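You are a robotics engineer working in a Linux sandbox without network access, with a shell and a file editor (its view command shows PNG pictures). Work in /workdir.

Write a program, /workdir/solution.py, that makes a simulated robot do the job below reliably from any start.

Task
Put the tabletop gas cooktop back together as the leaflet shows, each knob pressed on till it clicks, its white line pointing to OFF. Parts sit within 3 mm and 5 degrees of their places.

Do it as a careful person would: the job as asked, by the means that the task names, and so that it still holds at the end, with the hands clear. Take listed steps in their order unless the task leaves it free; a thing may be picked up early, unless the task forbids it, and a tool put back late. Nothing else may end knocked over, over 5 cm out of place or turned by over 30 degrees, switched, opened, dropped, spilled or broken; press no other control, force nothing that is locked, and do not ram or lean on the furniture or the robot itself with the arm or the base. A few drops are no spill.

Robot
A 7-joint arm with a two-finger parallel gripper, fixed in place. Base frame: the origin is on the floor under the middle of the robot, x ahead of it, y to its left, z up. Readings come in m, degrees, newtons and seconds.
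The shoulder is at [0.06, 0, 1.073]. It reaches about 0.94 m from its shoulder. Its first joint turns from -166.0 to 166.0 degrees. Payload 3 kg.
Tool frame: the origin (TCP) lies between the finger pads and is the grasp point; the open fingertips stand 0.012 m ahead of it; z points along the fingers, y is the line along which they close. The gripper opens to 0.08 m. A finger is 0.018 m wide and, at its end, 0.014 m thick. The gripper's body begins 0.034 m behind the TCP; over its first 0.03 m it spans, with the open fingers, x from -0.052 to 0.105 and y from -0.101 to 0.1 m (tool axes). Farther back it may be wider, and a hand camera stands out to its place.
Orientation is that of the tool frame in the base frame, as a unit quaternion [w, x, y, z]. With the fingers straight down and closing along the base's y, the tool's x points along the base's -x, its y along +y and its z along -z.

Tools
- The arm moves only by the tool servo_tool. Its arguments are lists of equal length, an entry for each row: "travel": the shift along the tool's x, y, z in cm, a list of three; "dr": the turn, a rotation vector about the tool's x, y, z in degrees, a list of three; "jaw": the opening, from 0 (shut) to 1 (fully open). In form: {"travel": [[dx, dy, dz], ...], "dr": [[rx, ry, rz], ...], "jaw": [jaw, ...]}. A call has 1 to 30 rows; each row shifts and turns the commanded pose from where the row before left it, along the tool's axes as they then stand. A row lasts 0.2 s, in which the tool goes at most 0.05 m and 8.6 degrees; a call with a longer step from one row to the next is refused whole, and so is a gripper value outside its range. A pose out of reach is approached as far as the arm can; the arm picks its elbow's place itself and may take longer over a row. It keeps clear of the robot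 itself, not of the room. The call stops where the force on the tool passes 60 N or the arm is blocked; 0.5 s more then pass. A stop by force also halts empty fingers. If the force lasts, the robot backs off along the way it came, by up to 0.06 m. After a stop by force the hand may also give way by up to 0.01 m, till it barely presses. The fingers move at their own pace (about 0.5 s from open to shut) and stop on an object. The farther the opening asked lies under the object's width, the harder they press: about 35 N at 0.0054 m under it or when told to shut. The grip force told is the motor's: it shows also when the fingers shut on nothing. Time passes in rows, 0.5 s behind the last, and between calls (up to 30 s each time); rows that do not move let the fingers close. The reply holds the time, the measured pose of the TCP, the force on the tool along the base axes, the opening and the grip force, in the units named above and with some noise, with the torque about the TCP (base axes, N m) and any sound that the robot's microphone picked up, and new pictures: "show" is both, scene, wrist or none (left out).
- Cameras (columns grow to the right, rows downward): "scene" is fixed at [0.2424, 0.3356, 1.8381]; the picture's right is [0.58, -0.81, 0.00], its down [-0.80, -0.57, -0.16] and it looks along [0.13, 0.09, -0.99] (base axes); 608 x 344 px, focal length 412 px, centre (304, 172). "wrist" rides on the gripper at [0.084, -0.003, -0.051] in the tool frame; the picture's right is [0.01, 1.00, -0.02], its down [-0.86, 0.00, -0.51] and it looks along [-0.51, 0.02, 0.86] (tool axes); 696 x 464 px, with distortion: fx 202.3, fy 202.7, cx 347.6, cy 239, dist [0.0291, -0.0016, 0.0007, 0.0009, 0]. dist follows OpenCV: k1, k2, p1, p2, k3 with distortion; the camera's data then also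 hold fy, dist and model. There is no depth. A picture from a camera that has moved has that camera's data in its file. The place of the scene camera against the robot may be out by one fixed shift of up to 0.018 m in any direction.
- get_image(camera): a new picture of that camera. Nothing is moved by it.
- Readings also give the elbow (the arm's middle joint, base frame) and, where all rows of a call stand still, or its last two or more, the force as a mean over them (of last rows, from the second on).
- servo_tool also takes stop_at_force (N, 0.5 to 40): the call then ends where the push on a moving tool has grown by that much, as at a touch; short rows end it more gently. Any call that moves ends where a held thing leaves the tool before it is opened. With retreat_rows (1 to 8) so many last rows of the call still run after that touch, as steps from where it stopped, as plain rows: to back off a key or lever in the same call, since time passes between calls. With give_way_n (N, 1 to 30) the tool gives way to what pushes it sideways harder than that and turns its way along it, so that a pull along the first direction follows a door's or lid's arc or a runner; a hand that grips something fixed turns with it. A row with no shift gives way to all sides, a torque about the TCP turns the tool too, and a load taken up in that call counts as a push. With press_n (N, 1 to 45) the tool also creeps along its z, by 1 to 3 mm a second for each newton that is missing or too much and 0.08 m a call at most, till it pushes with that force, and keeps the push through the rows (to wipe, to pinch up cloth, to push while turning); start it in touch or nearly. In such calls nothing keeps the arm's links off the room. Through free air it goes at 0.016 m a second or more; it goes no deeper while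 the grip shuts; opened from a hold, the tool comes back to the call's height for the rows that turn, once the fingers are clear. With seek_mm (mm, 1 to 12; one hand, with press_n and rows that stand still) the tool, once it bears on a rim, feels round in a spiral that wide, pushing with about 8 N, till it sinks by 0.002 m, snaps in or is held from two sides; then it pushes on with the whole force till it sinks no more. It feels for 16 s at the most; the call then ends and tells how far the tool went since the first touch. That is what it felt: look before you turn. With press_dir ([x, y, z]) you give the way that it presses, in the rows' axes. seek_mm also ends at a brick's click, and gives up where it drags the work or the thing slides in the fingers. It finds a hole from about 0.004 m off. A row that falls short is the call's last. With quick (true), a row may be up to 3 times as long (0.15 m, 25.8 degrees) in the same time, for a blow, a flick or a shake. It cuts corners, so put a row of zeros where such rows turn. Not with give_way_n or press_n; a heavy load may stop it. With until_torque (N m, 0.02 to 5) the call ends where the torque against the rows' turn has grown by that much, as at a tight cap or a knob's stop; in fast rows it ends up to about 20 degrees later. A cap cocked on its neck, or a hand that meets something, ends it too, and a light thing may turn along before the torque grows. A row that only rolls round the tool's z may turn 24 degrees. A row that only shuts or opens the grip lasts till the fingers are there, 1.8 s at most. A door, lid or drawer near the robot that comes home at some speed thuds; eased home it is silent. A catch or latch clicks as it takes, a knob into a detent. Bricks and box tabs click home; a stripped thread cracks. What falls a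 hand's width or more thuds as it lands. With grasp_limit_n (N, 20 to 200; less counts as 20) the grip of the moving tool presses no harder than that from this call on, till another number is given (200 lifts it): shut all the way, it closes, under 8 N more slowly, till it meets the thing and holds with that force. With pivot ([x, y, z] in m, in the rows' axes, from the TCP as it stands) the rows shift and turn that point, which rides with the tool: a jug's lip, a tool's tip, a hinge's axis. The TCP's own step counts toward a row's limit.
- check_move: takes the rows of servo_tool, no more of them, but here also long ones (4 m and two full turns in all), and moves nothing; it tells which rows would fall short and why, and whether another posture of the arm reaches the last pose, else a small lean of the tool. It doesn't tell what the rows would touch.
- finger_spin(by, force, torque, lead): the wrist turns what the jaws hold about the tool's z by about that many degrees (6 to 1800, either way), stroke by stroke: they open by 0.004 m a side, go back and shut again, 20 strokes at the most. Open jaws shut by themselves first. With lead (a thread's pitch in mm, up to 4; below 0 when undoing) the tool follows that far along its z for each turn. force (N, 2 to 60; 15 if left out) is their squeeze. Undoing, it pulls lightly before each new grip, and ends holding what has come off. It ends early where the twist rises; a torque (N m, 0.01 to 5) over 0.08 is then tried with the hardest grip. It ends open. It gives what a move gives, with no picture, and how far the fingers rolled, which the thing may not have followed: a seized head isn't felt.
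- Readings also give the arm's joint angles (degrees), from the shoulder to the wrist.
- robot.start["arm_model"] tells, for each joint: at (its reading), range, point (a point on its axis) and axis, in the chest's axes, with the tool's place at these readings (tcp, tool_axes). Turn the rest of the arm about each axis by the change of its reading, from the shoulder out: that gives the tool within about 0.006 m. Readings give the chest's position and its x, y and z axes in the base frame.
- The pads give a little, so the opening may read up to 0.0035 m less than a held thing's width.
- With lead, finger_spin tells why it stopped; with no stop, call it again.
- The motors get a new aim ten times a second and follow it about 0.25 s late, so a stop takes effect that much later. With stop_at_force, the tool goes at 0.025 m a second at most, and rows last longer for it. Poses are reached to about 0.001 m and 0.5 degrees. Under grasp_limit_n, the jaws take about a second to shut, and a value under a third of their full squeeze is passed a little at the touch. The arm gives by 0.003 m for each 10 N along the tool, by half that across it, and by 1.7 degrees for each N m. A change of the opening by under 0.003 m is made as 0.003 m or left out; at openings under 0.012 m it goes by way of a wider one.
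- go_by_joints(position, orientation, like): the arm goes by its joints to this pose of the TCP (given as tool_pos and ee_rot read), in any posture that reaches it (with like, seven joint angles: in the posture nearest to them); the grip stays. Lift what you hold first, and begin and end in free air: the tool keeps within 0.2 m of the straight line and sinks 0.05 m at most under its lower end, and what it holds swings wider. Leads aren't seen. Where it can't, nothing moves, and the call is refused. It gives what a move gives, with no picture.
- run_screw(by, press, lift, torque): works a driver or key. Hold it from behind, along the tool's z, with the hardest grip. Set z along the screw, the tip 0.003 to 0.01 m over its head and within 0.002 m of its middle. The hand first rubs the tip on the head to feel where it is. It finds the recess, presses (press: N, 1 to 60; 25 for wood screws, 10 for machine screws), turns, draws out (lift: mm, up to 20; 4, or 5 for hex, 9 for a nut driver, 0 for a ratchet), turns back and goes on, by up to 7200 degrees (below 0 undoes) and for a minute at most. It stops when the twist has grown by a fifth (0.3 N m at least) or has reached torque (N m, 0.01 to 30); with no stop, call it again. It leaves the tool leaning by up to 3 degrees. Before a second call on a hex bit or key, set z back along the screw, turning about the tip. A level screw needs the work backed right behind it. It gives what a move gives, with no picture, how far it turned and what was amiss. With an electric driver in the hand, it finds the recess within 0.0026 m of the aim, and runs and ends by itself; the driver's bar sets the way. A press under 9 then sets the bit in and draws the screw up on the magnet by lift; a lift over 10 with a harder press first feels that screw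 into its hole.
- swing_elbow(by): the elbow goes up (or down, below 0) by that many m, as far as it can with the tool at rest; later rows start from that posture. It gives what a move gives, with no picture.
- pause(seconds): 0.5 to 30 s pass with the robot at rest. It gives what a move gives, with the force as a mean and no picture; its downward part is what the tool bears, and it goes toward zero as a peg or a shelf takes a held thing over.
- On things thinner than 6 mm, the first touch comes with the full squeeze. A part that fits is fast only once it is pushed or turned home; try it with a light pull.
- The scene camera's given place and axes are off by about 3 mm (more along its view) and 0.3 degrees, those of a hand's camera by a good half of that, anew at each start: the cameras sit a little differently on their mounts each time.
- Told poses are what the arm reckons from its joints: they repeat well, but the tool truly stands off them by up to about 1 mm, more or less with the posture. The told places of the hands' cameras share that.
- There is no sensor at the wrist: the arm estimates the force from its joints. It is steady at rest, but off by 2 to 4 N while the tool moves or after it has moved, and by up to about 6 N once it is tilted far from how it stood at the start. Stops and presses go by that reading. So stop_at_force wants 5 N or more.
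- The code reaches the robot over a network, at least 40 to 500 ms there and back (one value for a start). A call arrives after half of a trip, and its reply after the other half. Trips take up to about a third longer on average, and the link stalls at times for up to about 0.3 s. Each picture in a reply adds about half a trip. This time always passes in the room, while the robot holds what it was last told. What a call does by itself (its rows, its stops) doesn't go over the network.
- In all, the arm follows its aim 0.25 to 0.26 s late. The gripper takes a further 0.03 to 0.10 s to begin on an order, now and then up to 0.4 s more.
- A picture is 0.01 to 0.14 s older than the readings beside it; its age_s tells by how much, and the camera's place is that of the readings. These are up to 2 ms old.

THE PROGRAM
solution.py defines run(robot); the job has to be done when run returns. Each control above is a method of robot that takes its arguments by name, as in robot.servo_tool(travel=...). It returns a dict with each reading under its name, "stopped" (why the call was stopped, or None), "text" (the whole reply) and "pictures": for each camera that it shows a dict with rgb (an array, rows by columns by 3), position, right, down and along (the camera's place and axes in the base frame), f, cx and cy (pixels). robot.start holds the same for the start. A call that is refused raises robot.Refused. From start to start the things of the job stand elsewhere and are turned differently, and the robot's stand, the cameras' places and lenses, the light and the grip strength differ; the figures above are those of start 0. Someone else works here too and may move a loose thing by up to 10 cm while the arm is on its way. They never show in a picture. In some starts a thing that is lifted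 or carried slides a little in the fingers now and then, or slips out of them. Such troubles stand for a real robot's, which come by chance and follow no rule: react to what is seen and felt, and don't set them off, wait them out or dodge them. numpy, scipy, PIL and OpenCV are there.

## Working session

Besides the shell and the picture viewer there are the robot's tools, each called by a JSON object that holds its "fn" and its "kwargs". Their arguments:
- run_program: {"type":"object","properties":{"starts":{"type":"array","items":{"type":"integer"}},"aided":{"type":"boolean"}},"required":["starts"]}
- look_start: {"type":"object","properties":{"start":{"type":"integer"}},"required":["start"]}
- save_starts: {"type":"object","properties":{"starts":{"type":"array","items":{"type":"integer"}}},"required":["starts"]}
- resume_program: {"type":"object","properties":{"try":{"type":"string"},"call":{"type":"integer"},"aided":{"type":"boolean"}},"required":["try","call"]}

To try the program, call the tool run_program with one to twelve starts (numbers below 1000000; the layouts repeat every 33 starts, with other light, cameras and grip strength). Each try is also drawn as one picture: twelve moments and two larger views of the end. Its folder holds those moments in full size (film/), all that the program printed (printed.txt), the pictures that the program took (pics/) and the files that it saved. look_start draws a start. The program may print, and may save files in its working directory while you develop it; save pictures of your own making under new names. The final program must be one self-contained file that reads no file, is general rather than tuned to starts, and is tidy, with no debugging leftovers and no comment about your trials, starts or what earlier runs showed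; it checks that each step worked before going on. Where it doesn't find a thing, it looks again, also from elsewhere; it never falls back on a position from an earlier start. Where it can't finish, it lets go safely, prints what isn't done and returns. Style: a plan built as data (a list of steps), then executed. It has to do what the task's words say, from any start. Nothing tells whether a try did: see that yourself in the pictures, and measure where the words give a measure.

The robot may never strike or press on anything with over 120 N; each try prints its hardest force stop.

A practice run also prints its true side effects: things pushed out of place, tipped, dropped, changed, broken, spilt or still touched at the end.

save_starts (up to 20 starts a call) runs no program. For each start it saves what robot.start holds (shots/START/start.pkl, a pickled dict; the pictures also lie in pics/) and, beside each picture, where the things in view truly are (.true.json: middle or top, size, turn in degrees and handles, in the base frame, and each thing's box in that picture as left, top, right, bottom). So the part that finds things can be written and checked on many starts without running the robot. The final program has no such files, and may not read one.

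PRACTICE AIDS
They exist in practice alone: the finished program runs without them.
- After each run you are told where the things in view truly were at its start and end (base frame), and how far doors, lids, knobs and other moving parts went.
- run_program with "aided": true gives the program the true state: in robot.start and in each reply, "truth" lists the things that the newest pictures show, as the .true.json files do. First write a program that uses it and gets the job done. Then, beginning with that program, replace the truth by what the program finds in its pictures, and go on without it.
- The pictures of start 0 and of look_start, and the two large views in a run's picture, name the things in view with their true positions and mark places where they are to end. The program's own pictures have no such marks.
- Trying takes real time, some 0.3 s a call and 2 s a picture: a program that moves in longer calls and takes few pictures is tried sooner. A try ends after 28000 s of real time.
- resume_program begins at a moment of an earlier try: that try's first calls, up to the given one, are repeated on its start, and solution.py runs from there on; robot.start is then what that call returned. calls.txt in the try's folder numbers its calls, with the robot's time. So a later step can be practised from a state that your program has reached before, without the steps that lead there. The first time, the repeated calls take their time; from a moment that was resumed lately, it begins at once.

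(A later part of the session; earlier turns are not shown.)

```bash
cd /workdir && cat src/e_job.py && cat dev/harness.py
```

```text
# ---------------------------------------------------------------------------- grasps

@dataclass
class Grasp:
    tool: np.ndarray        # the tool in the part's frame
    width: float            # of the part between the fingers
    cost: float
    fits: bool = True       # whether the part can be fitted in this grasp, or only set down

    @property
    def opening(self):
        return min(self.width + 13, OPEN)


def grasps(shape):
    """Ways to take an upright part."""
    found = []

    def add(place, tips, heading, width, cost=0.0, fitting_pitch=45):
        """Grasps that close at a place, with the fingers' lowest corners at the height `tips`."""
        for pitch in (0, 10, -10, 20, -20, 30, -30, 40, -40, 48, -48):
            angle = np.radians(pitch)
            tcp = place + UP * (tips + 12 * np.cos(angle) + 9 * abs(np.sin(angle)))
            tcp = tcp - direction(heading) * 3 * np.sin(angle)
            found.append(Grasp(hand_frame(tcp, heading, pitch), width, cost + (pitch / 20) ** 2 + abs(pitch) / 20,
                               abs(pitch) <= fitting_pitch))

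    middle = np.zeros(3)
    if shape.kind == "bowl":
        for angle, side in itertools.product(range(0, 360, 15), (90, -90)):
            add(direction(angle) * (shape.radius - 1.5), 5.5, angle + side, 3, fitting_pitch=30)
    elif shape.kind in ("head", "cap"):
        for heading in range(0, 360, 15):
            add(middle, 6.5, heading, 2 * shape.radius, fitting_pitch=20)
    elif shape.kind == "support":
        for angle, back in itertools.product((45, 135, 225, 315), (180, 0)):
            add(direction(angle) * (0.7 * shape.radius - 15), 40, angle + back, 7)
            add(direction(angle) * (shape.radius - 10), 38, angle + back, 7, cost=3)
    else:
        for heading in (90, 270):
            add(middle, 12.5, heading, 13, fitting_pitch=10)
            for end in (-10, 10):
                add(direction(90) * end, 12.5, heading, 13, cost=3, fitting_pitch=-1)
            add(middle, 10, heading - 90, 32, cost=1, fitting_pitch=-1)
        for heading in range(0, 360, 15):
            add(middle, 1.5, heading, 34, cost=3, fitting_pitch=-1)
    return found


# ---------------------------------------------------------------------------- the plan

@dataclass
class Step:
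    name: str
    shape: Shape
    seat: tuple             # of the part's foot, in the cooktop's frame
    entry: float            # the height over the seat at which the part begins to engage
    on: Shape = FITTINGS    # what it has to be centred on
    clicks: bool = False


PLAN = [
    Step("large drip bowl", LARGE_BOWL, (*LARGE_BURNER, 0), 16),
    Step("small drip bowl", SMALL_BOWL, (*SMALL_BURNER, 0), 16),
    Step("large burner head", LARGE_HEAD, (*LARGE_BURNER, 7.8), 8),
    Step("small burner head", SMALL_HEAD, (*SMALL_BURNER, 7.8), 8),
    Step("large burner cap", LARGE_CAP, (*LARGE_BURNER, 22), 6, on=LARGE_HEAD),
    Step("small burner cap", SMALL_CAP, (*SMALL_BURNER, 22), 6, on=SMALL_HEAD),
    Step("large pan support", LARGE_SUPPORT, (*LARGE_BURNER, 0), 18, on=LARGE_BOWL),
    Step("small pan support", SMALL_SUPPORT, (*SMALL_BURNER, 0), 18, on=SMALL_BOWL),
    Step("left knob", KNOB, (*LEFT_STEM, 2), 13, clicks=True),
    Step("right knob", KNOB, (*RIGHT_STEM, 2), 13, clicks=True),
]
ATTEMPTS = 8
SEEN = 0.6                  # the agreement from which a fit is believed


# ---------------------------------------------------------------------------- the job

class Job:
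    def __init__(self, robot):
        self.arm = Arm(robot)
        self.cooktop = None
        self.parts = []
        self.held = None        # the part in the fingers
        self.in_hand = None     # and its pose in the tool frame

    # ------------------------------------------------------------------ what is where

    def bodies(self, *without):
        return [(FITTINGS, self.cooktop)] + [(p.shape, p.pose) for p in self.parts
                                             if p not in without and p is not self.held]

    def relief(self, *without):
        return Relief(self.cooktop, self.bodies(*without))

    def wanted(self, shape):
        """How many parts of a shape aren't accounted for."""
        return sum(s.shape is shape for s in PLAN) - sum(p.shape is shape for p in self.parts)

    def spot(self, view, centre, half):
        """Adds the missing parts that a view shows around a centre."""
        relief, others = self.relief(), self.bodies()
        found = [part_at(shape, place, [view], relief, others)
                 for shape in dict.fromkeys(s.shape for s in PLAN) if self.wanted(shape)
                 for place in part_spots(shape, view, self.cooktop, centre, half, 4)]
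        return [part for part in found if part.score > 0.45]

    def adopt(self, found):
        for part in sorted(found, key=lambda p: -p.score):
            taken = any(gap(part.pose, p.pose) < 0.6 * min(part.shape.radius, p.shape.radius) + 8
                        for p in self.parts if not p.fitted)
            if self.wanted(part.shape) and not taken:
                self.parts.append(part)

    # ------------------------------------------------------------------ getting about

    def swept(self):
        """The points of the hand and its load, in the tool frame."""
        points = hand_points(max(self.arm.width, self.arm.opening))
        if self.held:
            points = np.vstack([points, apply(self.in_hand, self.held.shape.cloud[::3])])
        return points

    def travel(self, goal, **options):
        """Goes up as far as needed, across and down to a pose."""
        start, points, relief = self.arm.pose, self.swept(), self.relief()
        middle = self.cooktop @ frame((0, -170, 0))
        front = [frame(middle[:3, 3] - p[:3, 3]) @ p for p in (start, goal)]
        routes = []
        for penalty, stops in ((0, []), (40, front[:1]), (40, front[1:]), (60, front)):
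            corners = [shifted(p, UP * (self.cooktop[2, 3] - p[2, 3])) for p in [start, *stops, goal]]
            poses = corners[:1] + [p for a, b in zip(corners, corners[1:]) for p in self.arm.path(a, b, 10)]
            cloud = np.array([apply(p, points) for p in poses])
            rise = max(14 - relief.headroom(cloud, 8), self.cooktop[2, 3] + 15 - cloud[..., 2].min())
            level = self.cooktop[2, 3] + rise
            corners = [shifted(p, UP * rise) for p in corners]
            corners[0][2, 3], corners[-1][2, 3] = max(level, start[2, 3]), max(level, goal[2, 3])
            if all(self.arm.slack(shifted(p, UP * rise)) > 1 for p in poses):
                routes.append((max(level, min(start[2, 3], goal[2, 3])) + penalty, corners))
                if level <= max(start[2, 3], goal[2, 3]) + 40:
                    break
        if not routes:
            raise Trouble("no clear way leads to the aim")
        for corner in min(routes, key=lambda r: r[0])[1]:
            if gap(corner, self.arm.pose) > 1 or np.linalg.norm(rotation_vector(inverse(corner) @ self.arm.pose)) > 1:
                self.arm.go(corner, 30 if self.held else 45)
        if gap(goal, self.arm.pose) > 1:
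            self.arm.go(goal, 15, **options)

    def viewpoint(self, target, heading, elevation, distance, pitch=0.0):
        eye = target + distance * (UP * np.sin(np.radians(elevation))
                                   - direction(heading) * np.cos(np.radians(elevation)))
        pose = hand_frame((0, 0, 0), heading, pitch)
        return shifted(pose, eye - apply(pose, self.arm.camera[:3, 3]))

    def look_at(self, target, turn=0.0, distance=190.0):
        """A view of a place, from as near and as steep as the arm can manage."""
        relief, points = self.relief(), hand_points(OPEN)
        self.arm.opening = OPEN
        for farther, swing, (elevation, pitch) in itertools.product(
                (1, 1.25, 1.6, 2), (turn, turn / 2), ((65, 0), (52, 0), (45, 10), (38, 20))):
            pose = self.viewpoint(target, self.arm.azimuth(target) + swing, elevation, distance * farther, pitch)
            if self.arm.reaches(pose, 12) and relief.headroom(apply(pose, points), 8) > 15:
                self.travel(pose)
                return self.arm.look()
        raise Trouble("the camera can't be brought to the place")

    # ------------------------------------------------------------------ finding things

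    def find_cooktop(self):
        """Looks for the cooktop with the scene camera, then round about with the hand's."""
        arm = self.arm
        scene = View(arm.robot.get_image(camera="scene")["pictures"]["scene"])
        score, pose = find_cooktop(scene, arm.shoulder + (300, 0, 0))
        azimuths = [arm.azimuth(pose[:3, 3])] if score > 0.4 else []
        for azimuth in azimuths + [0, 45, 90, 20, -25, -70]:
            arm.go(shifted(arm.pose, UP * max(0.0, arm.shoulder[2] + 40 - arm.pose[2, 3])))
            arm.go(hand_frame(arm.shoulder + direction(azimuth) * 490 + UP * 40, azimuth), 45)
            view = arm.look()
            score, pose = find_cooktop(view, arm.shoulder + direction(azimuth) * 650)
            if score > 0.55:
                self.cooktop = pose
                return
        raise Trouble("the cooktop isn't to be seen")

    def calibrate(self):
        """Measures the cooktop from all round, and with it how the camera truly sits on the hand."""
        target, back = apply(self.cooktop, (0, -25, 0)), bearing(self.cooktop[:, 1])
        views = []
        for turn, elevation, distance, pitch in ((0, 42, 230, 22), (-70, 68, 220, 0), (70, 68, 220, 0),
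                                                 (165, 92, 200, -28)):
            pose = self.viewpoint(target, back + turn, elevation, distance, pitch)
            while self.arm.slack(pose) < 15:
                pose = shifted(pose, -direction(back) * 10)
            self.travel(pose)
            views.append(self.arm.look())
        steps = np.arange(-12, 13, 1.5)
        start = best_starts(FITTINGS, [self.cooktop @ frame((0, 0, z)) for z in (-6, 0, 6)],
                            grid(steps, steps, [0]), views[1], 1.5)[0]
        pose = fit([FITTINGS, HOUSING], start, views, LEVEL, reaches=(7, 6, 5, 4, 3, 2),
                   camera_spread=(2, 2, 3, 0.2, 0.2, 0.2))
        pose = fit([FITTINGS], pose, views, LEVEL, reaches=(2, 2, 1.5, 1.5),
                   camera_spread=(2, 2, 3, 0.2, 0.2, 0.2))
        if agreement(FITTINGS, pose, views) < 0.5:
            raise Trouble("the cooktop looks different from near")
        self.cooktop, self.arm.correction = pose, inverse(views[0].told) @ views[0].camera

    def survey(self):
        """Looks over the worktop for all loose parts."""
        self.arm.opening, found = OPEN, []
        back, views = bearing(self.cooktop[:, 1]), []
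        for x in sorted((-330, 0, 330), key=lambda x: x * apply(inverse(self.cooktop), self.arm.pose[:3, 3])[0] * -1):
            pose = hand_frame(apply(self.cooktop, (x, -100, 230)), back)
            while self.arm.slack(pose) < 15:
                pose = shifted(pose, -direction(back) * 10)
            self.travel(pose)
            views.append((self.arm.look(), apply(self.cooktop, (x * 1.15, -20, 0))))
        self.parts = [p for p in self.parts if p.fitted]
        for view, centre in views:
            found += self.spot(view, centre, (210, 250))
        self.adopt(found)

    def refresh(self, view):
        """Checks the loose parts that a view should show, and looks nearby for those that have gone."""
        for part in [p for p in self.parts if not p.fitted and p is not self.held]:
            others = self.bodies(part)
            if gap(part.pose, view.camera) > 330 or trace(part.shape, part.pose, view, others).share < 0.7:
                continue
            again = refine(part.shape, part.pose, [view], self.relief(part), others)
            if again.score > SEEN - 0.15:
                continue
            self.parts.remove(part)
            self.adopt(self.spot(view, part.pose[:3, 3], (130, 130)))

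    def measure(self, part, views):
        """Updates a loose part's pose from views of it, and tells whether they bear it out."""
        relief, others = self.relief(part), self.bodies(part)
        best = refine(part.shape, part.pose, views, relief, others)
        place = apply(part.pose, part.shape.middle)
        for tilted in (False, True):
            if best.score < 0.8:
                best = max(best, part_at(part.shape, place, views, relief, others, tilted), key=lambda p: p.score)
        if best.score > SEEN:
            if not part.shape.period:
                best.pose = best.pose @ frame(yaw=bearing((inverse(best.pose) @ part.pose)[:, 0]))
            part.pose, part.score = best.pose, best.score
        return best.score > SEEN

    def locate(self, step):
        """A loose part for a step, seen from near, and the views of it."""
        def nearest():
            return min((p for p in self.parts if p.shape is step.shape and not p.fitted),
                       key=lambda p: gap(p.pose, self.cooktop @ frame(step.seat)), default=None)

        if not nearest():
            self.survey()
        for _ in range(3):
            part = nearest()
            if not part:
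                break
            views = [self.look_at(part.pose[:3, 3], distance=150 + part.shape.radius)]
            if self.measure(part, views):
                if lean(part.pose) > 3:
                    views.append(self.look_at(part.pose[:3, 3], 60, 150 + part.shape.radius))
                    if not self.measure(part, views):
                        continue
                return part, views
            self.parts.remove(part)
            self.adopt(self.spot(views[0], part.pose[:3, 3], (130, 130)))
        raise Trouble("it isn't where it was seen")

    # ------------------------------------------------------------------ choosing a grasp

    def strain(self, tool, points, relief):
        """What speaks against a pose of the hand; infinite where it can't be taken."""
        if not self.arm.reaches(tool):
            return np.inf
        room = relief.room(apply(tool, points))
        return ({8: 0, 5: 0.7, 3: 3, 1: 10, 0: np.inf}[room] + abs(self.arm.twist(tool)) / 120
                + (max(0.0, 25 - self.arm.slack(tool)) / 10) ** 2)

    def seats(self, step):
        """The poses in which a step's part is in its place."""
        return [self.cooktop @ frame(step.seat, yaw) for yaw in range(0, 360, step.shape.period or 15)]

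    def rests(self, part):
        """Poses at a free place on the board, near the arm, where a part can be set down."""
        relief, reach = self.relief(part), part.shape.radius + 22
        disc = grid(np.arange(-reach, reach, 5), np.arange(-reach, reach, 5), [BOARD_LEVEL + 1])
        disc = disc[np.hypot(disc[:, 0], disc[:, 1]) < reach]
        spots = grid(np.arange(-400, 401, 20), np.arange(-180, 100, 10), [0])
        spots = spots[(np.abs(spots[:, :2] - BOARD_MIDDLE) < BOARD - part.shape.radius - 5).all(1)]
        free = [apply(self.cooktop, s + UP * BOARD_LEVEL) for s in spots
                if relief.headroom(apply(self.cooktop, disc + s)) > 0]
        free.sort(key=lambda s: np.linalg.norm(s - self.arm.shoulder) + 0.3 * np.linalg.norm(s - part.pose[:3, 3]))
        back = bearing(self.cooktop[:, 0])
        return [frame(s, back + yaw) for s in free[:12:4] for yaw in range(0, 360, 30)]

    def best_goal(self, goals, in_hand, opening, relief, enough=0.0):
        """The easiest of a part's goal poses for the way it is held, and its strain."""
        points, best = hand_points(opening), (np.inf, None)
        tools = [(goal, goal @ inverse(in_hand)) for goal in goals]
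        for goal, tool in sorted(tools, key=lambda g: abs(self.arm.twist(g[1]))):
            if abs(self.arm.twist(tool)) / 120 < best[0]:
                best = min(best, (self.strain(tool, points, relief), goal), key=lambda b: b[0])
        return best

    def under(self, step):
        return [p for p in self.parts if p.fitted and p.shape is step.on]

    def choose_grasp(self, step, part):
        """The easiest grasp in which the part can be fitted or, failing that, set down nearer."""
        here, there = self.relief(part), self.relief(part, *self.under(step))
        hands, options = {}, []
        for grasp in grasps(part.shape):
            tool = part.pose @ grasp.tool
            if self.arm.reaches(tool):
                points = hands.setdefault(grasp.opening, None)
                if points is None:
                    points = hands[grasp.opening] = hand_points(grasp.opening)
                cost = grasp.cost + self.strain(tool, points, here)
                if cost < np.inf and not part.shape.holds(apply(grasp.tool, points)).any():
                    options.append((cost, grasp))
        best, seats, rests = (np.inf, None, False), self.seats(step), None
        for cost, grasp in sorted(options, key=lambda o: o[0]):
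            if grasp.fits and cost < best[0]:
                strain = self.best_goal(seats, inverse(grasp.tool), grasp.opening, there)[0]
                best = min(best, (cost + strain, grasp, True), key=lambda b: b[0])
        for cost, grasp in sorted(options, key=lambda o: o[0]):
            if cost + 8 < best[0]:
                rests = rests or self.rests(part)
                strain = self.best_goal(rests, inverse(grasp.tool), grasp.opening, here)[0]
                best = min(best, (cost + 8 + strain, grasp, False), key=lambda b: b[0])
        if best[1] is None:
            raise Trouble("the hand can't get at it")
        return best[1:]

    # ------------------------------------------------------------------ picking up

    def pick(self, part, grasp, views):
        arm, planned = self.arm, part.pose
        tool = part.pose @ grasp.tool
        self.travel(shifted(tool, UP * max(45.0, self.cooktop[2, 3] + 30 - tool[2, 3])))
        view = arm.look()
        if not self.measure(part, views + [view]) or gap(part.pose, planned) > 6:
            raise Trouble("it has been moved")
        self.refresh(view)
        tool = part.pose @ grasp.tool
        if not self.relief(part).room(apply(tool, hand_points(grasp.opening))):
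            raise Trouble("something has come in the way")
        arm.opening = grasp.opening
        arm.go(shifted(tool, UP * 28), 15)
        if arm.move(tool, 4, stop_at_force=10) or gap(arm.pose, tool) > 3:
            raise Trouble("the fingers met something on the way down")
        arm.set_opening(0)
        self.held, self.in_hand = part, inverse(arm.pose) @ part.pose
        if abs(arm.width - grasp.width + 1.5) > 4:
            self.release(grasp.opening)
            raise Trouble("the fingers didn't close on it")
        arm.go(shifted(arm.pose, UP * 25), 8)
        self.check_hold()

    def check_hold(self):
        """Measures how the part sits in the fingers now, and gives the view."""
        view, shape, others = self.arm.look(), self.held.shape, self.bodies()
        tool = view.tool
        expected = tool @ self.in_hand

        def fitted(start, spread):
            pose = fit([shape], start, [view], spread, others, tool[:3, :3], tool[:3, 3], expected)
            return agreement(shape, pose, [view], others), pose

        score, pose = fitted(expected, (6, 1, 6, 4, 10, 4))
        if score < 0.75:
            turns = [turned(expected, tool[:3, 1] * a, tool[:3, 3]) for a in range(-42, 43, 6)]
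            shifts = grid(np.arange(-14, 15, 1.5), [0], np.arange(-8, 15, 1.5)) @ tool[:3, :3].T
            for start in best_starts(shape, turns, shifts, view, 1.5, others):
                score, pose = max((score, pose), fitted(start, (10, 1, 10, 4, 25, 4)), key=lambda f: f[0])
        if score < SEEN - 0.1:
            raise Trouble("it isn't seen in the fingers")
        self.in_hand = inverse(tool) @ pose
        return view

    # ------------------------------------------------------------------ putting down

    def release(self, opening):
        part, self.held = self.held, None
        part.pose = self.arm.pose @ self.in_hand
        self.arm.set_opening(opening)
        self.arm.go(shifted(self.arm.pose, UP * 30), 10)

    def set_down(self):
        """Puts the held part on a free place of the board."""
        opening = self.arm.width + 14
        goal = self.best_goal(self.rests(self.held), self.in_hand, opening, self.relief())[1]
        if goal is None:
            raise Trouble("there is no room to set it down")
        self.travel(shifted(goal, UP * 25) @ inverse(self.in_hand))
        self.check_hold()
        self.arm.go(shifted(goal, UP * 8) @ inverse(self.in_hand), 10)
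        self.arm.move(shifted(goal, -UP * 2) @ inverse(self.in_hand), 2, stop_at_force=7)
        self.release(opening)

    def aim(self, step, goal, view):
        """The goal, moved to where a view shows the thing that the part has to be centred on."""
        under = self.under(step)
        base = under[0].pose if under else self.cooktop
        others = self.bodies(*under)[0 if under else 1:] + [(self.held.shape, view.tool @ self.in_hand)]
        seen = fit([step.on], base, [view], (1, 1, 0.3, 0.01, 0.01, 0.05), others, reaches=(3, 2, 1.5))
        centre = seen[:3, 3] if under else apply(seen, step.seat)
        return shifted(goal, (centre - goal[:3, 3]) * (1, 1, 0))

    def place(self, step):
        """Brings the held part over its seat, lowers it in and lets go."""
        arm, opening = self.arm, self.arm.width + 14
        goal = self.best_goal(self.seats(step), self.in_hand, opening, self.relief(*self.under(step)))[1]
        if goal is None:
            raise Trouble("it can't be fitted as it is held")
        self.travel(shifted(goal, UP * (step.entry + 22)) @ inverse(self.in_hand), stop_at_force=12)
        self.check_hold()
        for _ in range(4):
            arm.go(shifted(goal, UP * (step.entry + 5)) @ inverse(self.in_hand), 8)
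            goal = self.aim(step, goal, self.check_hold())
            if np.linalg.norm((arm.pose @ self.in_hand - goal)[:2, 3]) < 1.5:
                break
        arm.go(shifted(goal, UP * (step.entry + 2)) @ inverse(self.in_hand), 4)
        arm.move(shifted(goal, -UP * 2) @ inverse(self.in_hand), 2, stop_at_force=8)
        if step.clicks:
            self.press_home(goal)
        elif (arm.pose @ self.in_hand - goal)[2, 3] > 3:
            arm.go(shifted(arm.pose, UP * 15), 8)
            raise Trouble("it didn't sink into its seat")
        self.release(opening)

    def press_home(self, goal):
        arm = self.arm
        arm.servo([np.eye(4)] * 10, press_n=45, press_dir=(-arm.pose[2, :3]).tolist())
        print(arm.reading["text"])

    def confirm(self, step, part):
        """Looks whether a part that was let go sits in its place."""
        view = self.look_at(apply(self.cooktop, step.seat), distance=140 + part.shape.radius)
        others = self.bodies(part)
        seat = min(self.seats(step), key=lambda s: np.linalg.norm(rotation_vector(inverse(s) @ part.pose)))
        pose = fit([part.shape], seat, [view], (3, 3, 3, 4, 4, 5), others)
        part.pose, part.score = pose, agreement(part.shape, pose, [view], others)
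        error = inverse(seat) @ pose
        print(step.name, part.score, error[:3, 3], rotation_vector(error))
        part.fitted = True

    def install(self, step):
        for _ in range(ATTEMPTS):
            try:
                if not self.held:
                    part, views = self.locate(step)
                    grasp, fits = self.choose_grasp(step, part)
                    self.pick(part, grasp, views)
                    if not fits:
                        self.set_down()
                        continue
                self.place(step)
                self.confirm(step, part)
                return
            except Trouble as trouble:
                print(f"{step.name}: {trouble}")
                raise
        raise Trouble("too many attempts")


def run(robot):
    job = Job(robot)
    job.find_cooktop()
    job.calibrate()
    job.survey()
    for step in PLAN:
        job.install(step)


# ======================= development harness =======================
import pickle as _pk, time as _tm, traceback as _tb
np.set_printoptions(precision=1, suppress=True, linewidth=170)
class _Rec:
    def __init__(s, robot):
        s.r=robot; s.start=robot.start; s.Refused=robot.Refused; s.log=[]; s.truth=robot.start.get('truth'); s.t=0
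    def __getattr__(s, name):
        def call(**kw):
            out=getattr(s.r,name)(**kw); s.log.append((name,kw,out))
            if out.get('truth'): s.truth=out['truth']
            s.t=out.get('t',s.t)
            extra=[l for l in out['text'].split('\n') if l.split(':')[0] not in ('t','tool_pos','ee_rot','contact_force','ft_torque','width','finger_force','joint angles','elbow','chest position','chest axes','taken') and not l.startswith('joints allow')]
            if extra: print(f'      [{len(s.log)}]',name,{k:v for k,v in kw.items() if k not in('travel','dr','jaw')},extra,out.get('contact_force'))
            return out
        return call
def _name(shape):
    return 'cooktop knob' if shape is KNOB else next(s.name for s in PLAN if s.shape is shape)
def _err(shape,pose):
    T=[t for t in (_R.truth or []) if t['name']==_name(shape)]
    if not T: return ''
    c=apply(pose,shape.middle); t=min(T,key=lambda t:np.linalg.norm(np.array(t['centre'])*1000-c))
    per=shape.period or 1e-9
    return f"ERR {c-np.array(t['centre'])*1000} tilt {lean(pose):.1f}/{t['tilt']}"+(f" dyaw {(bearing(pose[:,0])-t['yaw']+per/2)%per-per/2:.1f}" if shape.period else '')
def _loc(job,pose):
    l=inverse(job.cooktop)@pose; return f"at {l[:3,3]} yaw {bearing(l[:,0]):.0f} lean {lean(l):.1f}"
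def _wrap(name,after):
    f=getattr(Job,name,None)
    if f is None: return
    def g(self,*a,**k):
        t=_tm.process_time(); before=None if self.in_hand is None else self.in_hand.copy()
        out=f(self,*a,**k)
        print(f'  [{len(_R.log)} t={_R.t:.0f} cpu={_tm.process_time()-t:.1f}] {name}',after(self,a,out,before)); return out
    setattr(Job,name,g)
def _hold(j,a,o,b):
    d=j.in_hand@inverse(b)
    return f"w={j.arm.width:.1f} score {agreement(j.held.shape,o.tool@j.in_hand,[o],j.bodies()):.2f} d={j.in_hand[:3,3]-b[:3,3]} r={rotation_vector(d)} {_err(j.held.shape,o.tool@j.in_hand)}"
_wrap('find_cooktop',lambda j,a,o,b:f"{j.cooktop[:3,3]} {bearing(j.cooktop[:,0]):.2f}")
_wrap('calibrate',lambda j,a,o,b:f"{j.cooktop[:3,3]} {bearing(j.cooktop[:,0]):.2f} cam {j.arm.correction[:3,3]} {rotation_vector(j.arm.correction)*10}/10deg")
_wrap('survey',lambda j,a,o,b:''.join(f"\n      {_name(p.shape)} {p.score:.2f} {_loc(j,p.pose)} {_err(p.shape,p.pose)}" for p in j.parts if not p.fitted))
_wrap('measure',lambda j,a,o,b:f"{_name(a[0].shape)} {o} {a[0].score:.2f} {_loc(j,a[0].pose)} {_err(a[0].shape,a[0].pose)}")
_wrap('choose_grasp',lambda j,a,o,b:f"w={o[0].width:.0f} cost {o[0].cost:.1f} fits={o[1]} at {o[0].tool[:3,3]} twist {j.arm.twist(a[1].pose@o[0].tool):.0f} tilt {lean(a[1].pose@o[0].tool@FINGERS_DOWN):.0f} slack {j.arm.slack(a[1].pose@o[0].tool):.0f}")
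_wrap('check_hold',_hold)
_wrap('aim',lambda j,a,o,b:f"goal {(inverse(j.cooktop)@o)[:2,3]-a[0].seat[:2]} off {(j.arm.pose@j.in_hand-o)[:3,3]} twist {j.arm.twist(j.arm.pose):.0f}")
_rel=Job.release
def _release(self,*a,**k):
    print(f'  [{len(_R.log)}] release',_loc(self,self.arm.pose@self.in_hand),'F',self.arm.reading['contact_force']); return _rel(self,*a,**k)
Job.release=_release
_run=run
def run(robot):
    global _R
    _R=_Rec(robot)
    try: _run(_R)
    except Exception: print(_tb.format_exc())
    finally:
        if not getattr(robot,'replay',0): _pk.dump((robot.start,_R.log),open('log.pkl','wb'))
        print('cpu',_tm.process_time(),'calls',len(_R.log))
```

```bash
cd /workdir && ls runs runs/006_start3 && cat runs/006_start3/printed.txt | cut -c1-260 | head -150
```

```text
runs:
002_start1
003_start3
004_start3
005_start9
006_start3

runs/006_start3:
calls.txt
film
film.png
pics
printed.txt
solution.py
  [4 t=5 cpu=3.4] find_cooktop [417.  503.3 789. ] -39.68
  [12 t=20 cpu=0.4] calibrate [417.  501.5 793.8] -39.75 cam [-0.6 -0.1 -3.4] [-1.6  0.2 -1.1]/10deg
  [20 t=35 cpu=7.4] survey 
      large burner cap 1.00 at [-168.1 -187.5  -50.8] yaw 40 lean 0.1 ERR [-0.1 -0.1  0.1] tilt 0.1/0
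      small burner cap 1.00 at [ 141.1 -187.6  -50.5] yaw 40 lean 0.0 ERR [-0.5 -0.   0.4] tilt 0.0/0
      small pan support 1.00 at [346.8  40.4 -50.7] yaw 116 lean 0.1 ERR [-0.5 -0.2  1. ] tilt 0.1/0 dyaw 0.2
      large pan support 0.99 at [-325.2   43.2  -50.6] yaw 90 lean 0.1 ERR [-0.4 -0.3  1.2] tilt 0.1/0 dyaw 0.3
      cooktop knob 0.97 at [442.4 -80.9 -50.4] yaw -94 lean 0.5 ERR [ 0.4 -0.6  1.4] tilt 0.5/0 dyaw -1.9
      cooktop knob 0.96 at [-452.7 -125.2  -55.4] yaw -90 lean 25.8 ERR [-1.4  1.5 -3.8] tilt 25.8/26 dyaw -0.2
      large burner head 0.86 at [  51.5 -167.1  -50.2] yaw 40 lean 7.6 ERR [ 0.5 -0.5  1.6] tilt 7.6/0
      small burner head 0.86 at [ -54.8 -174.5  -50.1] yaw 40 lean 0.1 ERR [-0.8 -0.6  1.7] tilt 0.1/0
      small drip bowl 0.85 at [335.1 -91.7 -52.7] yaw 40 lean 0.2 ERR [-0.  -0.3 -1. ] tilt 0.2/0
      large drip bowl 0.79 at [-315.2 -133.6  -52.1] yaw 40 lean 0.2 ERR [ 0.3 -0.6 -0.3] tilt 0.2/0
  [23 t=49 cpu=0.1] measure large drip bowl True 0.92 at [-315.8 -132.6  -51.1] yaw 40 lean 0.9 ERR [0.3 0.6 0.7] tilt 0.9/0
  [23 t=49 cpu=0.3] choose_grasp w=3 cost 0.0 fits=True at [-60.4 -16.2  17.5] twist 12 tilt 1 slack 207
  [25 t=51 cpu=0.1] measure large drip bowl True 0.88 at [-315.4 -133.1  -50.3] yaw 40 lean 0.3 ERR [ 0.4 -0.1  1.5] tilt 0.3/0
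      [28] servo_tool {} ['mean force: [-0.25, -0.8, 2.22]'] [-0.3, -1.3, 2.2]
  [30 t=57 cpu=0.0] check_hold w=3.9 score 0.93 d=[-1.   0.5 -1. ] r=[-0.1  0.  -0.2] ERR [0.4 0.4 1.8] tilt 0.1/0
  [33 t=61 cpu=0.0] check_hold w=3.6 score 0.83 d=[-0.7  0.2  3.3] r=[-0.5  0.4 -0.3] ERR [-0.  -0.1  1.9] tilt 0.4/0
  [35 t=63 cpu=0.0] check_hold w=3.6 score 0.82 d=[0. 0. 0.] r=[0. 0. 0.] ERR [0.  0.1 1. ] tilt 0.1/0
  [35 t=63 cpu=0.0] aim goal [0.2 0.5] off [ 0.   1.  21.6] twist -3
  [37] release at [-104.6   29.5    0.7] yaw -1 lean 0.2 F [-0.8, -1.1, 4.5]
      [38] servo_tool {} ['mean force: [-0.49, -0.3, 0.53]'] [-0.5, -0.3, 0.5]
large drip bowl 0.9114590282718794 [ 0.   0.4 -0.8] [-1.4 -0.4  0. ]
  [46 t=77 cpu=0.1] measure small drip bowl True 0.87 at [335.  -91.8 -51. ] yaw 40 lean 0.1 ERR [-0.2 -0.3  0.7] tilt 0.1/0
  [46 t=77 cpu=0.3] choose_grasp w=3 cost 0.0 fits=True at [ 13.6 -50.7  17.5] twist -1 tilt 0 slack 203
  [48 t=79 cpu=0.1] measure small drip bowl True 0.85 at [334.8 -91.9 -50.5] yaw 40 lean 0.3 ERR [-0.4 -0.3  1.3] tilt 0.3/0
      [51] servo_tool {} ['mean force: [-1.31, 0.38, 1.34]'] [-1.3, 0.2, 1.4]
  [53 t=85 cpu=0.0] check_hold w=3.4 score 0.88 d=[-0.  -1.  -1.5] r=[ 0.2 -0.2 -0.1] ERR [ 0.5 -0.1  1.8] tilt 0.2/0
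  [57 t=90 cpu=0.0] check_hold w=3.4 score 0.84 d=[-0.1  0.2  0.3] r=[-0.2  0.3  0.1] ERR [0.2 0.5 1.6] tilt 0.2/0
  [59 t=92 cpu=0.0] check_hold w=3.4 score 0.81 d=[ 0.1 -0.2 -0.3] r=[ 0.3  0.  -0. ] ERR [-0.1  0.2  1.2] tilt 0.3/0
  [59 t=92 cpu=0.0] aim goal [-0.1  0.2] off [ 0.5 -0.4 20.7] twist 11
      [61] servo_tool {'stop_at_force': 8} ["stopped in row 11: the force on the tool changed by as much as was asked; the commanded pose now lies on the row's line, as far along as the tool got"] [-1.9, 1.6, 2.7]
  [61] release at [115.3  30.3   0.8] yaw 75 lean 0.0 F [-1.9, 1.6, 2.7]
      [62] servo_tool {} ['mean force: [-1.18, 0.82, 2.11]'] [-0.7, 0.4, 2.1]
small drip bowl 0.9327660871805605 [ 1.7  0.2 -0.8] [ 0.4  1.9 -0. ]
  [69 t=104 cpu=0.0] measure large burner head True 0.85 at [  49.9 -167.7  -50.4] yaw 40 lean 0.2 ERR [ 0.1 -0.4  1.4] tilt 0.2/0
  [69 t=104 cpu=0.2] choose_grasp w=57 cost 0.0 fits=True at [ 0.   0.  18.5] twist -5 tilt 0 slack 346
  [71 t=106 cpu=0.1] measure large burner head True 0.85 at [  49.7 -167.7  -49.6] yaw 40 lean 0.4 ERR [-0.  -0.3  2.2] tilt 0.4/0
      [74] servo_tool {} ['mean force: [-1.36, -0.4, 2.01]'] [-1.6, 0.4, 2.0]
  [76 t=112 cpu=0.0] check_hold w=57.2 score 0.93 d=[-0.4 -0.1  0.1] r=[ 0.2 -0.1  0. ] ERR [-0.  -0.3  1.3] tilt 0.2/0
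  [79 t=117 cpu=0.0] check_hold w=57.2 score 0.92 d=[-0.1  0.1  0. ] r=[ 0.1 -0.   0. ] ERR [0.3 0.5 2.2] tilt 0.1/0
  [81 t=119 cpu=0.0] check_hold w=57.2 score 0.92 d=[ 0.1  0.  -0. ] r=[-0.  0. -0.] ERR [-0.2 -0.1  1.3] tilt 0.1/0
  [81 t=119 cpu=0.0] aim goal [0.3 0.5] off [-0.9  0.1 12.8] twist 77
  [83] release at [-104.4   31.     7.4] yaw 135 lean 0.6 F [-1.0, 0.2, 2.1]
      [84] servo_tool {} ['mean force: [-1.24, -0.05, 1.26]'] [-1.4, -0.3, 0.9]
large burner head 0.8489154459692468 [ 0.2 -0.5 -0.6] [ 0.3  0.2 -0. ]
  [91 t=132 cpu=0.1] measure small burner head True 0.87 at [ -54.8 -173.6  -50.4] yaw 40 lean 0.1 ERR [-0.2  0.1  1.5] tilt 0.1/0
  [91 t=132 cpu=0.2] choose_grasp w=43 cost 0.0 fits=True at [ 0.   0.  18.5] twist -3 tilt 0 slack 341
  [93 t=133 cpu=0.1] measure small burner head True 0.87 at [ -54.4 -173.5  -50.4] yaw 40 lean 0.1 ERR [ 0.2 -0.1  1.5] tilt 0.1/0
      [96] servo_tool {} ['mean force: [-0.42, -0.8, 1.52]'] [-0.5, -0.9, 1.5]
  [98 t=140 cpu=0.0] check_hold w=43.4 score 0.92 d=[-0.2 -0.9 -0.5] r=[-0.2 -0.  -0.2] ERR [ 0.5 -0.1  1.3] tilt 0.2/0
  [102 t=145 cpu=0.0] check_hold w=43.4 score 0.98 d=[ 0.1 -0.  -0. ] r=[ 0.   0.1 -0. ] ERR [-0.  -0.3  1.5] tilt 0.2/0
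  [104 t=147 cpu=0.0] check_hold w=43.4 score 0.91 d=[-0.1 -0.   0. ] r=[ 0.  -0.1  0. ] ERR [0.4 0.2 1. ] tilt 0.2/0
  [104 t=147 cpu=0.0] aim goal [0.1 0.3] off [ 0.6 -0.  12.8] twist 6
  [106] release at [114.8  30.5   7.1] yaw 30 lean 0.1 F [-1.0, -0.9, 3.9]
      [107] servo_tool {} ['mean force: [-1.29, 0.04, 2.76]'] [-1.3, -0.1, 2.7]
small burner head 0.8331509851780695 [-0.6 -0.7 -0.4] [-0.6  0.5  0. ]
  [112 t=157 cpu=0.0] measure large burner cap True 1.00 at [-168.3 -187.3  -50.1] yaw 40 lean 0.1 ERR [-0.2  0.1  0.8] tilt 0.1/0
  [112 t=157 cpu=0.2] choose_grasp w=58 cost 0.0 fits=True at [ 0.   0.  18.5] twist -17 tilt 0 slack 316
  [114 t=159 cpu=0.1] measure large burner cap True 1.00 at [-168.1 -187.5  -49.4] yaw 40 lean 0.1 ERR [-0.1 -0.1  1.5] tilt 0.1/0
      [117] servo_tool {} ['mean force: [-1.67, 1.41, 3.15]'] [-1.5, 1.1, 3.0]
  [119 t=166 cpu=0.0] check_hold w=56.7 score 0.90 d=[-0.1  0.5  0.1] r=[-0.1 -0.4  0. ] ERR [0.5 0.3 1.1] tilt 0.4/0
  [123 t=171 cpu=0.0] check_hold w=56.7 score 0.96 d=[ 0.2  0.1 -0.1] r=[-0.2  0.2 -0. ] ERR [-0.2  0.   1.2] tilt 0.4/1
  [125 t=172 cpu=0.0] check_hold w=56.7 score 0.91 d=[-0.5  0.   0.3] r=[ 0.1 -0.4  0. ] ERR [ 0.5 -0.3  0.4] tilt 0.5/1
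  [125 t=172 cpu=0.0] aim goal [0.3 0.4] off [-0.5 -0.1 10.7] twist 2
  [127] release at [-105.1   30.9   21.2] yaw 45 lean 0.1 F [-1.3, 0.0, 1.7]
      [128] servo_tool {} ['mean force: [-0.33, -0.26, 1.37]'] [0.1, -0.4, 1.2]
large burner cap 0.8955240806880633 [ 0.4  0.5 -1.1] [0.  0.1 0. ]
  [134 t=183 cpu=0.0] measure small burner cap True 1.00 at [ 141.2 -187.8  -50. ] yaw 40 lean 0.1 ERR [-0.5 -0.2  0.8] tilt 0.0/0
  [134 t=183 cpu=0.2] choose_grasp w=44 cost 0.0 fits=True at [ 0.   0.  18.5] twist 7 tilt 0 slack 356
  [136 t=184 cpu=0.1] measure small burner cap True 1.00 at [ 141.1 -187.9  -49.6] yaw 40 lean 0.1 ERR [-0.7 -0.2  1.3] tilt 0.1/0
      [139] servo_tool {} ['mean force: [-0.66, -0.05, 2.24]'] [-0.7, 0.2, 2.7]
  [141 t=191 cpu=0.0] check_hold w=42.4 score 0.81 d=[-0.4 -0.6 -0.2] r=[ 0.2 -0.7 -0. ] ERR [-0.2 -0.3  1.4] tilt 0.5/0
  [144 t=195 cpu=0.0] check_hold w=42.4 score 0.85 d=[-1.2  0.1  0.9] r=[-0.5 -0.8 -0. ] ERR [ 0.7  0.3 -0.1] tilt 1.0/1
  [146 t=196 cpu=0.0] check_hold w=42.4 score 0.95 d=[ 0.3  0.1 -0.3] r=[ 0.2  0.4 -0. ] ERR [0.3 0.7 0.8] tilt 0.4/1
  [146 t=196 cpu=0.0] aim goal [ 0.1 -0.6] off [ 0.1  0.4 11.8] twist 6
  [148] release at [115.2  29.   21.4] yaw 45 lean 0.2 F [-0.7, -0.8, 0.9]
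      [149] servo_tool {} ['mean force: [-0.59, -0.56, 1.45]'] [-0.5, -0.3, 1.5]
small burner cap 0.8941354143624486 [ 0.2  0.5 -3.4] [-3.8  4.5  0. ]
  [155 t=207 cpu=0.1] measure large pan support True 0.98 at [-324.9   43.5  -50. ] yaw 90 lean 0.1 ERR [ 0.  -0.3  1.7] tilt 0.1/0 dyaw 0.2
  [155 t=207 cpu=0.1] choose_grasp w=7 cost 0.0 fits=True at [-25.3 -25.3  52. ] twist 16 tilt 0 slack 83
  [157 t=209 cpu=0.1] measure large pan support True 0.98 at [-325.    43.4  -49.8] yaw 90 lean 0.1 ERR [-0.1 -0.3  1.9] tilt 0.1/0 dyaw 0.2
      [160] servo_tool {} ['mean force: [-1.31, -0.96, 3.58]'] [-1.1, -1.1, 5.1]
  [162 t=215 cpu=0.0] check_hold w=6.8 score 0.92 d=[-0.3 -0.1 -0.3] r=[ 0.1 -0.  -0. ] ERR [ 0.4 -0.2  1.3] tilt 0.2/0 dyaw 0.2
  [166 t=220 cpu=0.1] check_hold w=6.8 score 0.89 d=[-0.2  0.  -0. ] r=[-0.  -0.3  0. ] ERR [ 0.5 -0.   1.9] tilt 0.5/0 dyaw 0.3
  [168 t=222 cpu=0.1] check_hold w=6.8 score 0.81 d=[ 0.1 -0.   0. ] r=[-0.   0.2 -0. ] ERR [ 0.3 -0.1  1.2] tilt 0.2/0 dyaw -0.3
  [168 t=222 cpu=0.0] aim goal [-0.2  0.3] off [-0.4 -0.9 23.5] twist 34
      [170] servo_tool {'stop_at_force': 8} ["stopped in row 12: the force on the tool changed by as much as was asked; the commanded pose now lies on the row's line, as far along as the tool got"] [0.1, 0.2, 1.2]
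  [170] release at [-105.5   30.7    0.4] yaw 90 lean 0.1 F [0.1, 0.2, 1.2]
      [171] servo_tool {} ['mean force: [-0.09, -0.56, 2.7]'] [-0.2, -0.9, 3.2]
large pan support 0.9684462456060461 [0.3 0.7 0.1] [-0.   0.2  0.1]
  [177 t=235 cpu=0.1] measure small pan support True 1.00 at [346.8  40.7 -50.3] yaw 116 lean 0.1 ERR [-0.3  0.1  1.4] tilt 0.1/0 dyaw 0.2
  [177 t=235 cpu=0.1] choose_grasp w=7 cost 0.0 fits=True at [ 20.4 -20.4  52. ] twist 5 tilt 0 slack 54
  [179 t=237 cpu=0.1] measure small pan support True 0.98 at [346.9  40.9 -49.9] yaw 116 lean 0.0 ERR [-0.2  0.1  1.8] tilt 0.0/0 dyaw 0.1
      [182] servo_tool {} ['mean force: [-1.92, -0.12, 1.4]'] [-1.7, -0.1, 1.2]
  [184 t=244 cpu=0.0] check_hold w=6.8 score 0.87 d=[ 0.1  0.2 -0.6] r=[-0.  -0.3 -0.1] ERR [0.4 0.1 1.9] tilt 0.4/0 dyaw 0.2
  [188 t=249 cpu=0.1] check_hold w=6.8 score 0.82 d=[-0.1 -0.  -0. ] r=[-0.  -0.1  0. ] ERR [0.4 0.1 2.1] tilt 0.3/0 dyaw 0.1
  [190 t=250 cpu=0.0] check_hold w=6.8 score 0.80 d=[ 0. -0.  0.] r=[0.1 0.  0. ] ERR [-0.  -0.4  1.8] tilt 0.5/1 dyaw -0.4
  [190 t=250 cpu=0.0] aim goal [0.6 1.3] off [-1.  -1.2 23.5] twist -37
  [192 t=252 cpu=0.0] check_hold w=6.8 score 0.81 d=[ 0. -0.  0.] r=[-0.  0. -0.] ERR [0.1 0.1 1.9] tilt 0.1/0 dyaw 0.1
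  [192 t=252 cpu=0.0] aim goal [0.7 1.4] off [ 0.1 -0.5 23.1] twist -37
      [194] servo_tool {'stop_at_force': 8} ["stopped in row 12: the force on the tool changed by as much as was asked; the commanded pose now lies on the row's line, as far along as the tool got"] [-1.0, -1.1, 0.4]
  [194] release at [115.7  32.8   1.3] yaw 90 lean 0.1 F [-1.0, -1.1, 0.4]
      [195] servo_tool {} ['mean force: [-0.51, -0.85, 1.54]'] [-0.4, -0.7, 2.0]
small pan support 0.9711023424627487 [ 2.2 -0.9 -0. ] [-0.   0.3 -0.3]
  [202 t=267 cpu=0.0] measure cooktop knob True 0.98 at [-450.5 -125.6  -51.7] yaw -91 lean 26.8 ERR [-0.  -0.  -0.2] tilt 26.8/26 dyaw -0.4
  [205 t=271 cpu=0.1] measure cooktop knob True 0.94 at [-450.3 -125.6  -51.2] yaw -90 lean 28.3 ERR [-0.2 -0.1  0.2] tilt 28.3/26 dyaw -0.0
  [205 t=271 cpu=0.1] choose_grasp w=13 cost 0.0 fits=True at [ 0.   0.  24.5] twist 44 tilt 28 slack 16
  [207 t=273 cpu=0.1] measure cooktop knob True 0.88 at [-450.8 -125.4  -51.6] yaw -91 lean 27.3 ERR [-0.3  0.3 -0.1] tilt 27.3/26 dyaw -0.3
      [210] servo_tool {} ['mean force: [-1.7, 1.43, 3.34]'] [-1.6, 1.4, 3.3]
  [212 t=280 cpu=0.0] check_hold w=12.5 score 0.86 d=[ 0.5 -0.3 -1.5] r=[ 0.5 -1.1  0.1] ERR [-0.4  0.4  1.1] tilt 26.1/26 dyaw -0.1
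  [215 t=285 cpu=0.0] check_hold w=12.5 score 0.95 d=[-0.3 -0.   0.5] r=[ 0.1  0.7 -0.1] ERR [0.1 0.1 1. ] tilt 0.7/0 dyaw 0.1
  [217 t=286 cpu=0.0] check_hold w=12.5 score 0.84 d=[-0.4 -0.1  0.2] r=[ 0.3  0.  -0.2] ERR [-0.6 -0.1  0.7] tilt 0.2/1 dyaw -0.2
  [217 t=286 cpu=0.0] aim goal [-0.2  0.7] off [-0.8 -1.3 18.1] twist 170
  [219 t=288 cpu=0.0] check_hold w=12.5 score 0.84 d=[-0.1  0.1  0.1] r=[-0.1 -0.1 -0. ] ERR [ 0.2 -1.1  0.8] tilt 0.2/1 dyaw 0.3
  [219 t=288 cpu=0.0] aim goal [-0.1  0.7] off [-0.2 -0.1 17.8] twist 170
      [221] servo_tool {'stop_at_force': 8} ["stopped in row 9: the force on the tool changed by as much as was asked; the commanded pose now lies on the row's line, as far along as the tool got"] [-0.9, 0.1, 1.9]
      [222] servo_tool {'press_n': 45, 'press_dir': [-0.006705423333593311, -0.014106786816333795, 0.9998780104910979]} ['mean force: [-7.3, -12.0, 30.35]', 'heard: snap', 'stops so far: 1, the hardest at 60 N', 'stopped in row 6: the force on the tool passed 
t: 293.4
tool_pos: [0.3268, 0.4635, 0.8172]
ee_rot: [0.0, 0.908, 0.418, 0.005]
contact_force: [-5.1, -2.1, 5.4]
mean force: [-7.3, -12.0, 30.35]
ft_torque: [0.08, 0.0, 0.12]
width: 0.0125
finger_force: 29.7
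joint angles: [14.3, 32.8, 43.1, 127.7, -42.1, 34.1, -140.3]
elbow: [0.261, 0.109, 1.306]
joints allow a turn about the tool's z of: [330.0, -80.0]
chest position: [0.0, -0.0001, 1.0729]
chest axes: [[1.0, 0.0, 0.0], [0.0, 1.0, 0.0002], [0.0, -0.0002, 1.0]]
heard: snap
stops so far: 1, the hardest at 60 N
stopped in row 6: the force on the tool passed its limit at 60 N (the readings are from after the stop); the commanded pose is now the measured one
  [222] release at [-45.1 -87.2  -0.3] yaw -0 lean 0.6 F [-5.1, -2.1, 5.4]
      [223] servo_tool {} ['mean force: [-1.56, 0.55, 1.21]', 'stops so far: 1, the hardest at 60 N'] [-1.6, 1.0, 0.2]
      [224] servo_tool {} ['stops so far: 1, the hardest at 60 N'] [-1.6, -0.1, 1.9]
      [225] servo_tool {} ['stops so far: 1, the hardest at 60 N'] [-0.8, 1.3, 0.5]
      [226] servo_tool {} ['stops so far: 1, the hardest at 60 N'] [-0.8, 1.1, 0.6]
left knob 0.7160146939644852 [-0.5  1.4 -1.3] [ 0.6  0.2 -0.7]
      [228] servo_tool {} ['stops so far: 1, the hardest at 60 N'] [-2.2, 0.6, 2.0]
      [229] servo_tool {} ['stops so far: 1, the hardest at 60 N'] [-1.5, -0.2, 0.2]
  [230 t=307 cpu=0.0] measure cooktop knob True 0.89 at [442.4 -81.1 -50.2] yaw -92 lean 0.2 ERR [ 0.2 -0.8  1.7] tilt 0.2/0 dyaw 0.7
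  [230 t=307 cpu=0.2] choose_grasp w=13 cost 0.0 fits=True at [ 0.   0.  24.5] twist -55 tilt 0 slack 134
      [231] servo_tool {} ['stops so far: 1, the hardest at 60 N'] [-1.8, -0.2, 0.0]
      [232] servo_tool {} ['stops so far: 1, the hardest at 60 N'] [-1.3, -0.8, 0.2]
  [233 t=311 cpu=0.1] measure cooktop knob True 0.94 at [442.5 -80.7 -51.1] yaw -92 lean 0.5 ERR [ 0.7 -0.6  0.8] tilt 0.5/0 dyaw 0.5
      [234] servo_tool {} ['stops so far: 1, the hardest at 60 N'] [-1.8, -0.4, 0.1]
      [235] servo_tool {'stop_at_force': 10} ['stops so far: 1, the hardest at 60 N'] [-1.1, 1.1, 0.7]
```

```bash
cd /workdir && ls start0 start0/pics shots/3 shots/3/pics; cat shots/3/pics/*scene*.true.json | head -60
```

```text
shots/3:
pics
start.pkl

shots/3/pics:
000_scene.json
000_scene.png
000_scene.true.json
000_wrist.json
000_wrist.png
000_wrist.true.json

start0:
pics

start0/pics:
000_scene.json
000_scene.png
000_wrist.json
000_wrist.png
{"time_s": 0.0, "things": [{"name": "large drip bowl", "centre": [0.089, 0.601, 0.751], "size": [0.128, 0.128, 0.018], "yaw": -40.0, "tilt": 0, "foot_top_z": [0.742, 0.76], "box": [193, 217, 243, 267]}, {"name": "large burner head", "centre": [0.348, 0.341, 0.752], "size": [0.058, 0.058, 0.02], "yaw": -52.0, "tilt": 0, "foot_top_z": [0.742, 0.762], "box": [324, 160, 345, 181]}, {"name": "large burner cap", "centre": [0.168, 0.465, 0.75], "size": [0.058, 0.058, 0.016], "yaw": -36.0, "tilt": 0, "foot_top_z": [0.742, 0.758], "box": [264, 213, 286, 235]}, {"name": "large pan support", "centre": [0.195, 0.743, 0.768], "size": [0.145, 0.145, 0.052], "yaw": -40.0, "tilt": 0, "foot_top_z": [0.742, 0.794], "box": [148, 163, 207, 219]}, {"name": "small drip bowl", "centre": [0.616, 0.217, 0.751], "size": [0.108, 0.108, 0.018], "yaw": -142.0, "tilt":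 0, "foot_top_z": [0.742, 0.76], "box": [374, 79, 410, 114]}, {"name": "small burner head", "centre": [0.264, 0.403, 0.752], "size": [0.044, 0.044, 0.02], "yaw": 36.0, "tilt": 0, "foot_top_z": [0.742, 0.762], "box": [298, 186, 314, 203]}, {"name": "small burner cap", "centre": [0.406, 0.267, 0.75], "size": [0.044, 0.044, 0.016], "yaw": 58.0, "tilt": 0, "foot_top_z": [0.742, 0.758], "box": [356, 150, 372, 165]}, {"name": "small pan support", "centre": [0.71, 0.311, 0.768], "size": [0.125, 0.125, 0.052], "yaw": 166.0, "tilt": 0, "foot_top_z": [0.742, 0.794], "box": [346, 39, 388, 83]}, {"name": "cooktop knob", "centre": [-0.014, 0.697, 0.754], "size": [0.035, 0.035, 0.026], "yaw": -130.0, "tilt": 26, "foot_top_z": [0.734, 0.773], "box": [163, 265, 179, 279]}, {"name": "cooktop knob", "centre": [0.705, 0.157, 0.755], "size": [0.035, 0.035, 0.026], "yaw": -132.0, "tilt": 0, "foot_top_z": [0.742, 0.768]}, {"name": "tabletop gas cooktop", "centre": [0.42, 0.505, 0.775], "size": [0.42, 0.248, 0.066], "yaw": -40.0, "tilt": 0, "foot_top_z": [0.742, 0.808], "box": [197, 63, 368, 212]}, {"name": "cooktop board", "centre": [0.39, 0.47, 0.738], "size": [0.9, 0.35, 0.008], "yaw": -40.0, "tilt": 0, "foot_top_z": [0.734, 0.742], "box": [125, 29, 434, 300]}]}
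```

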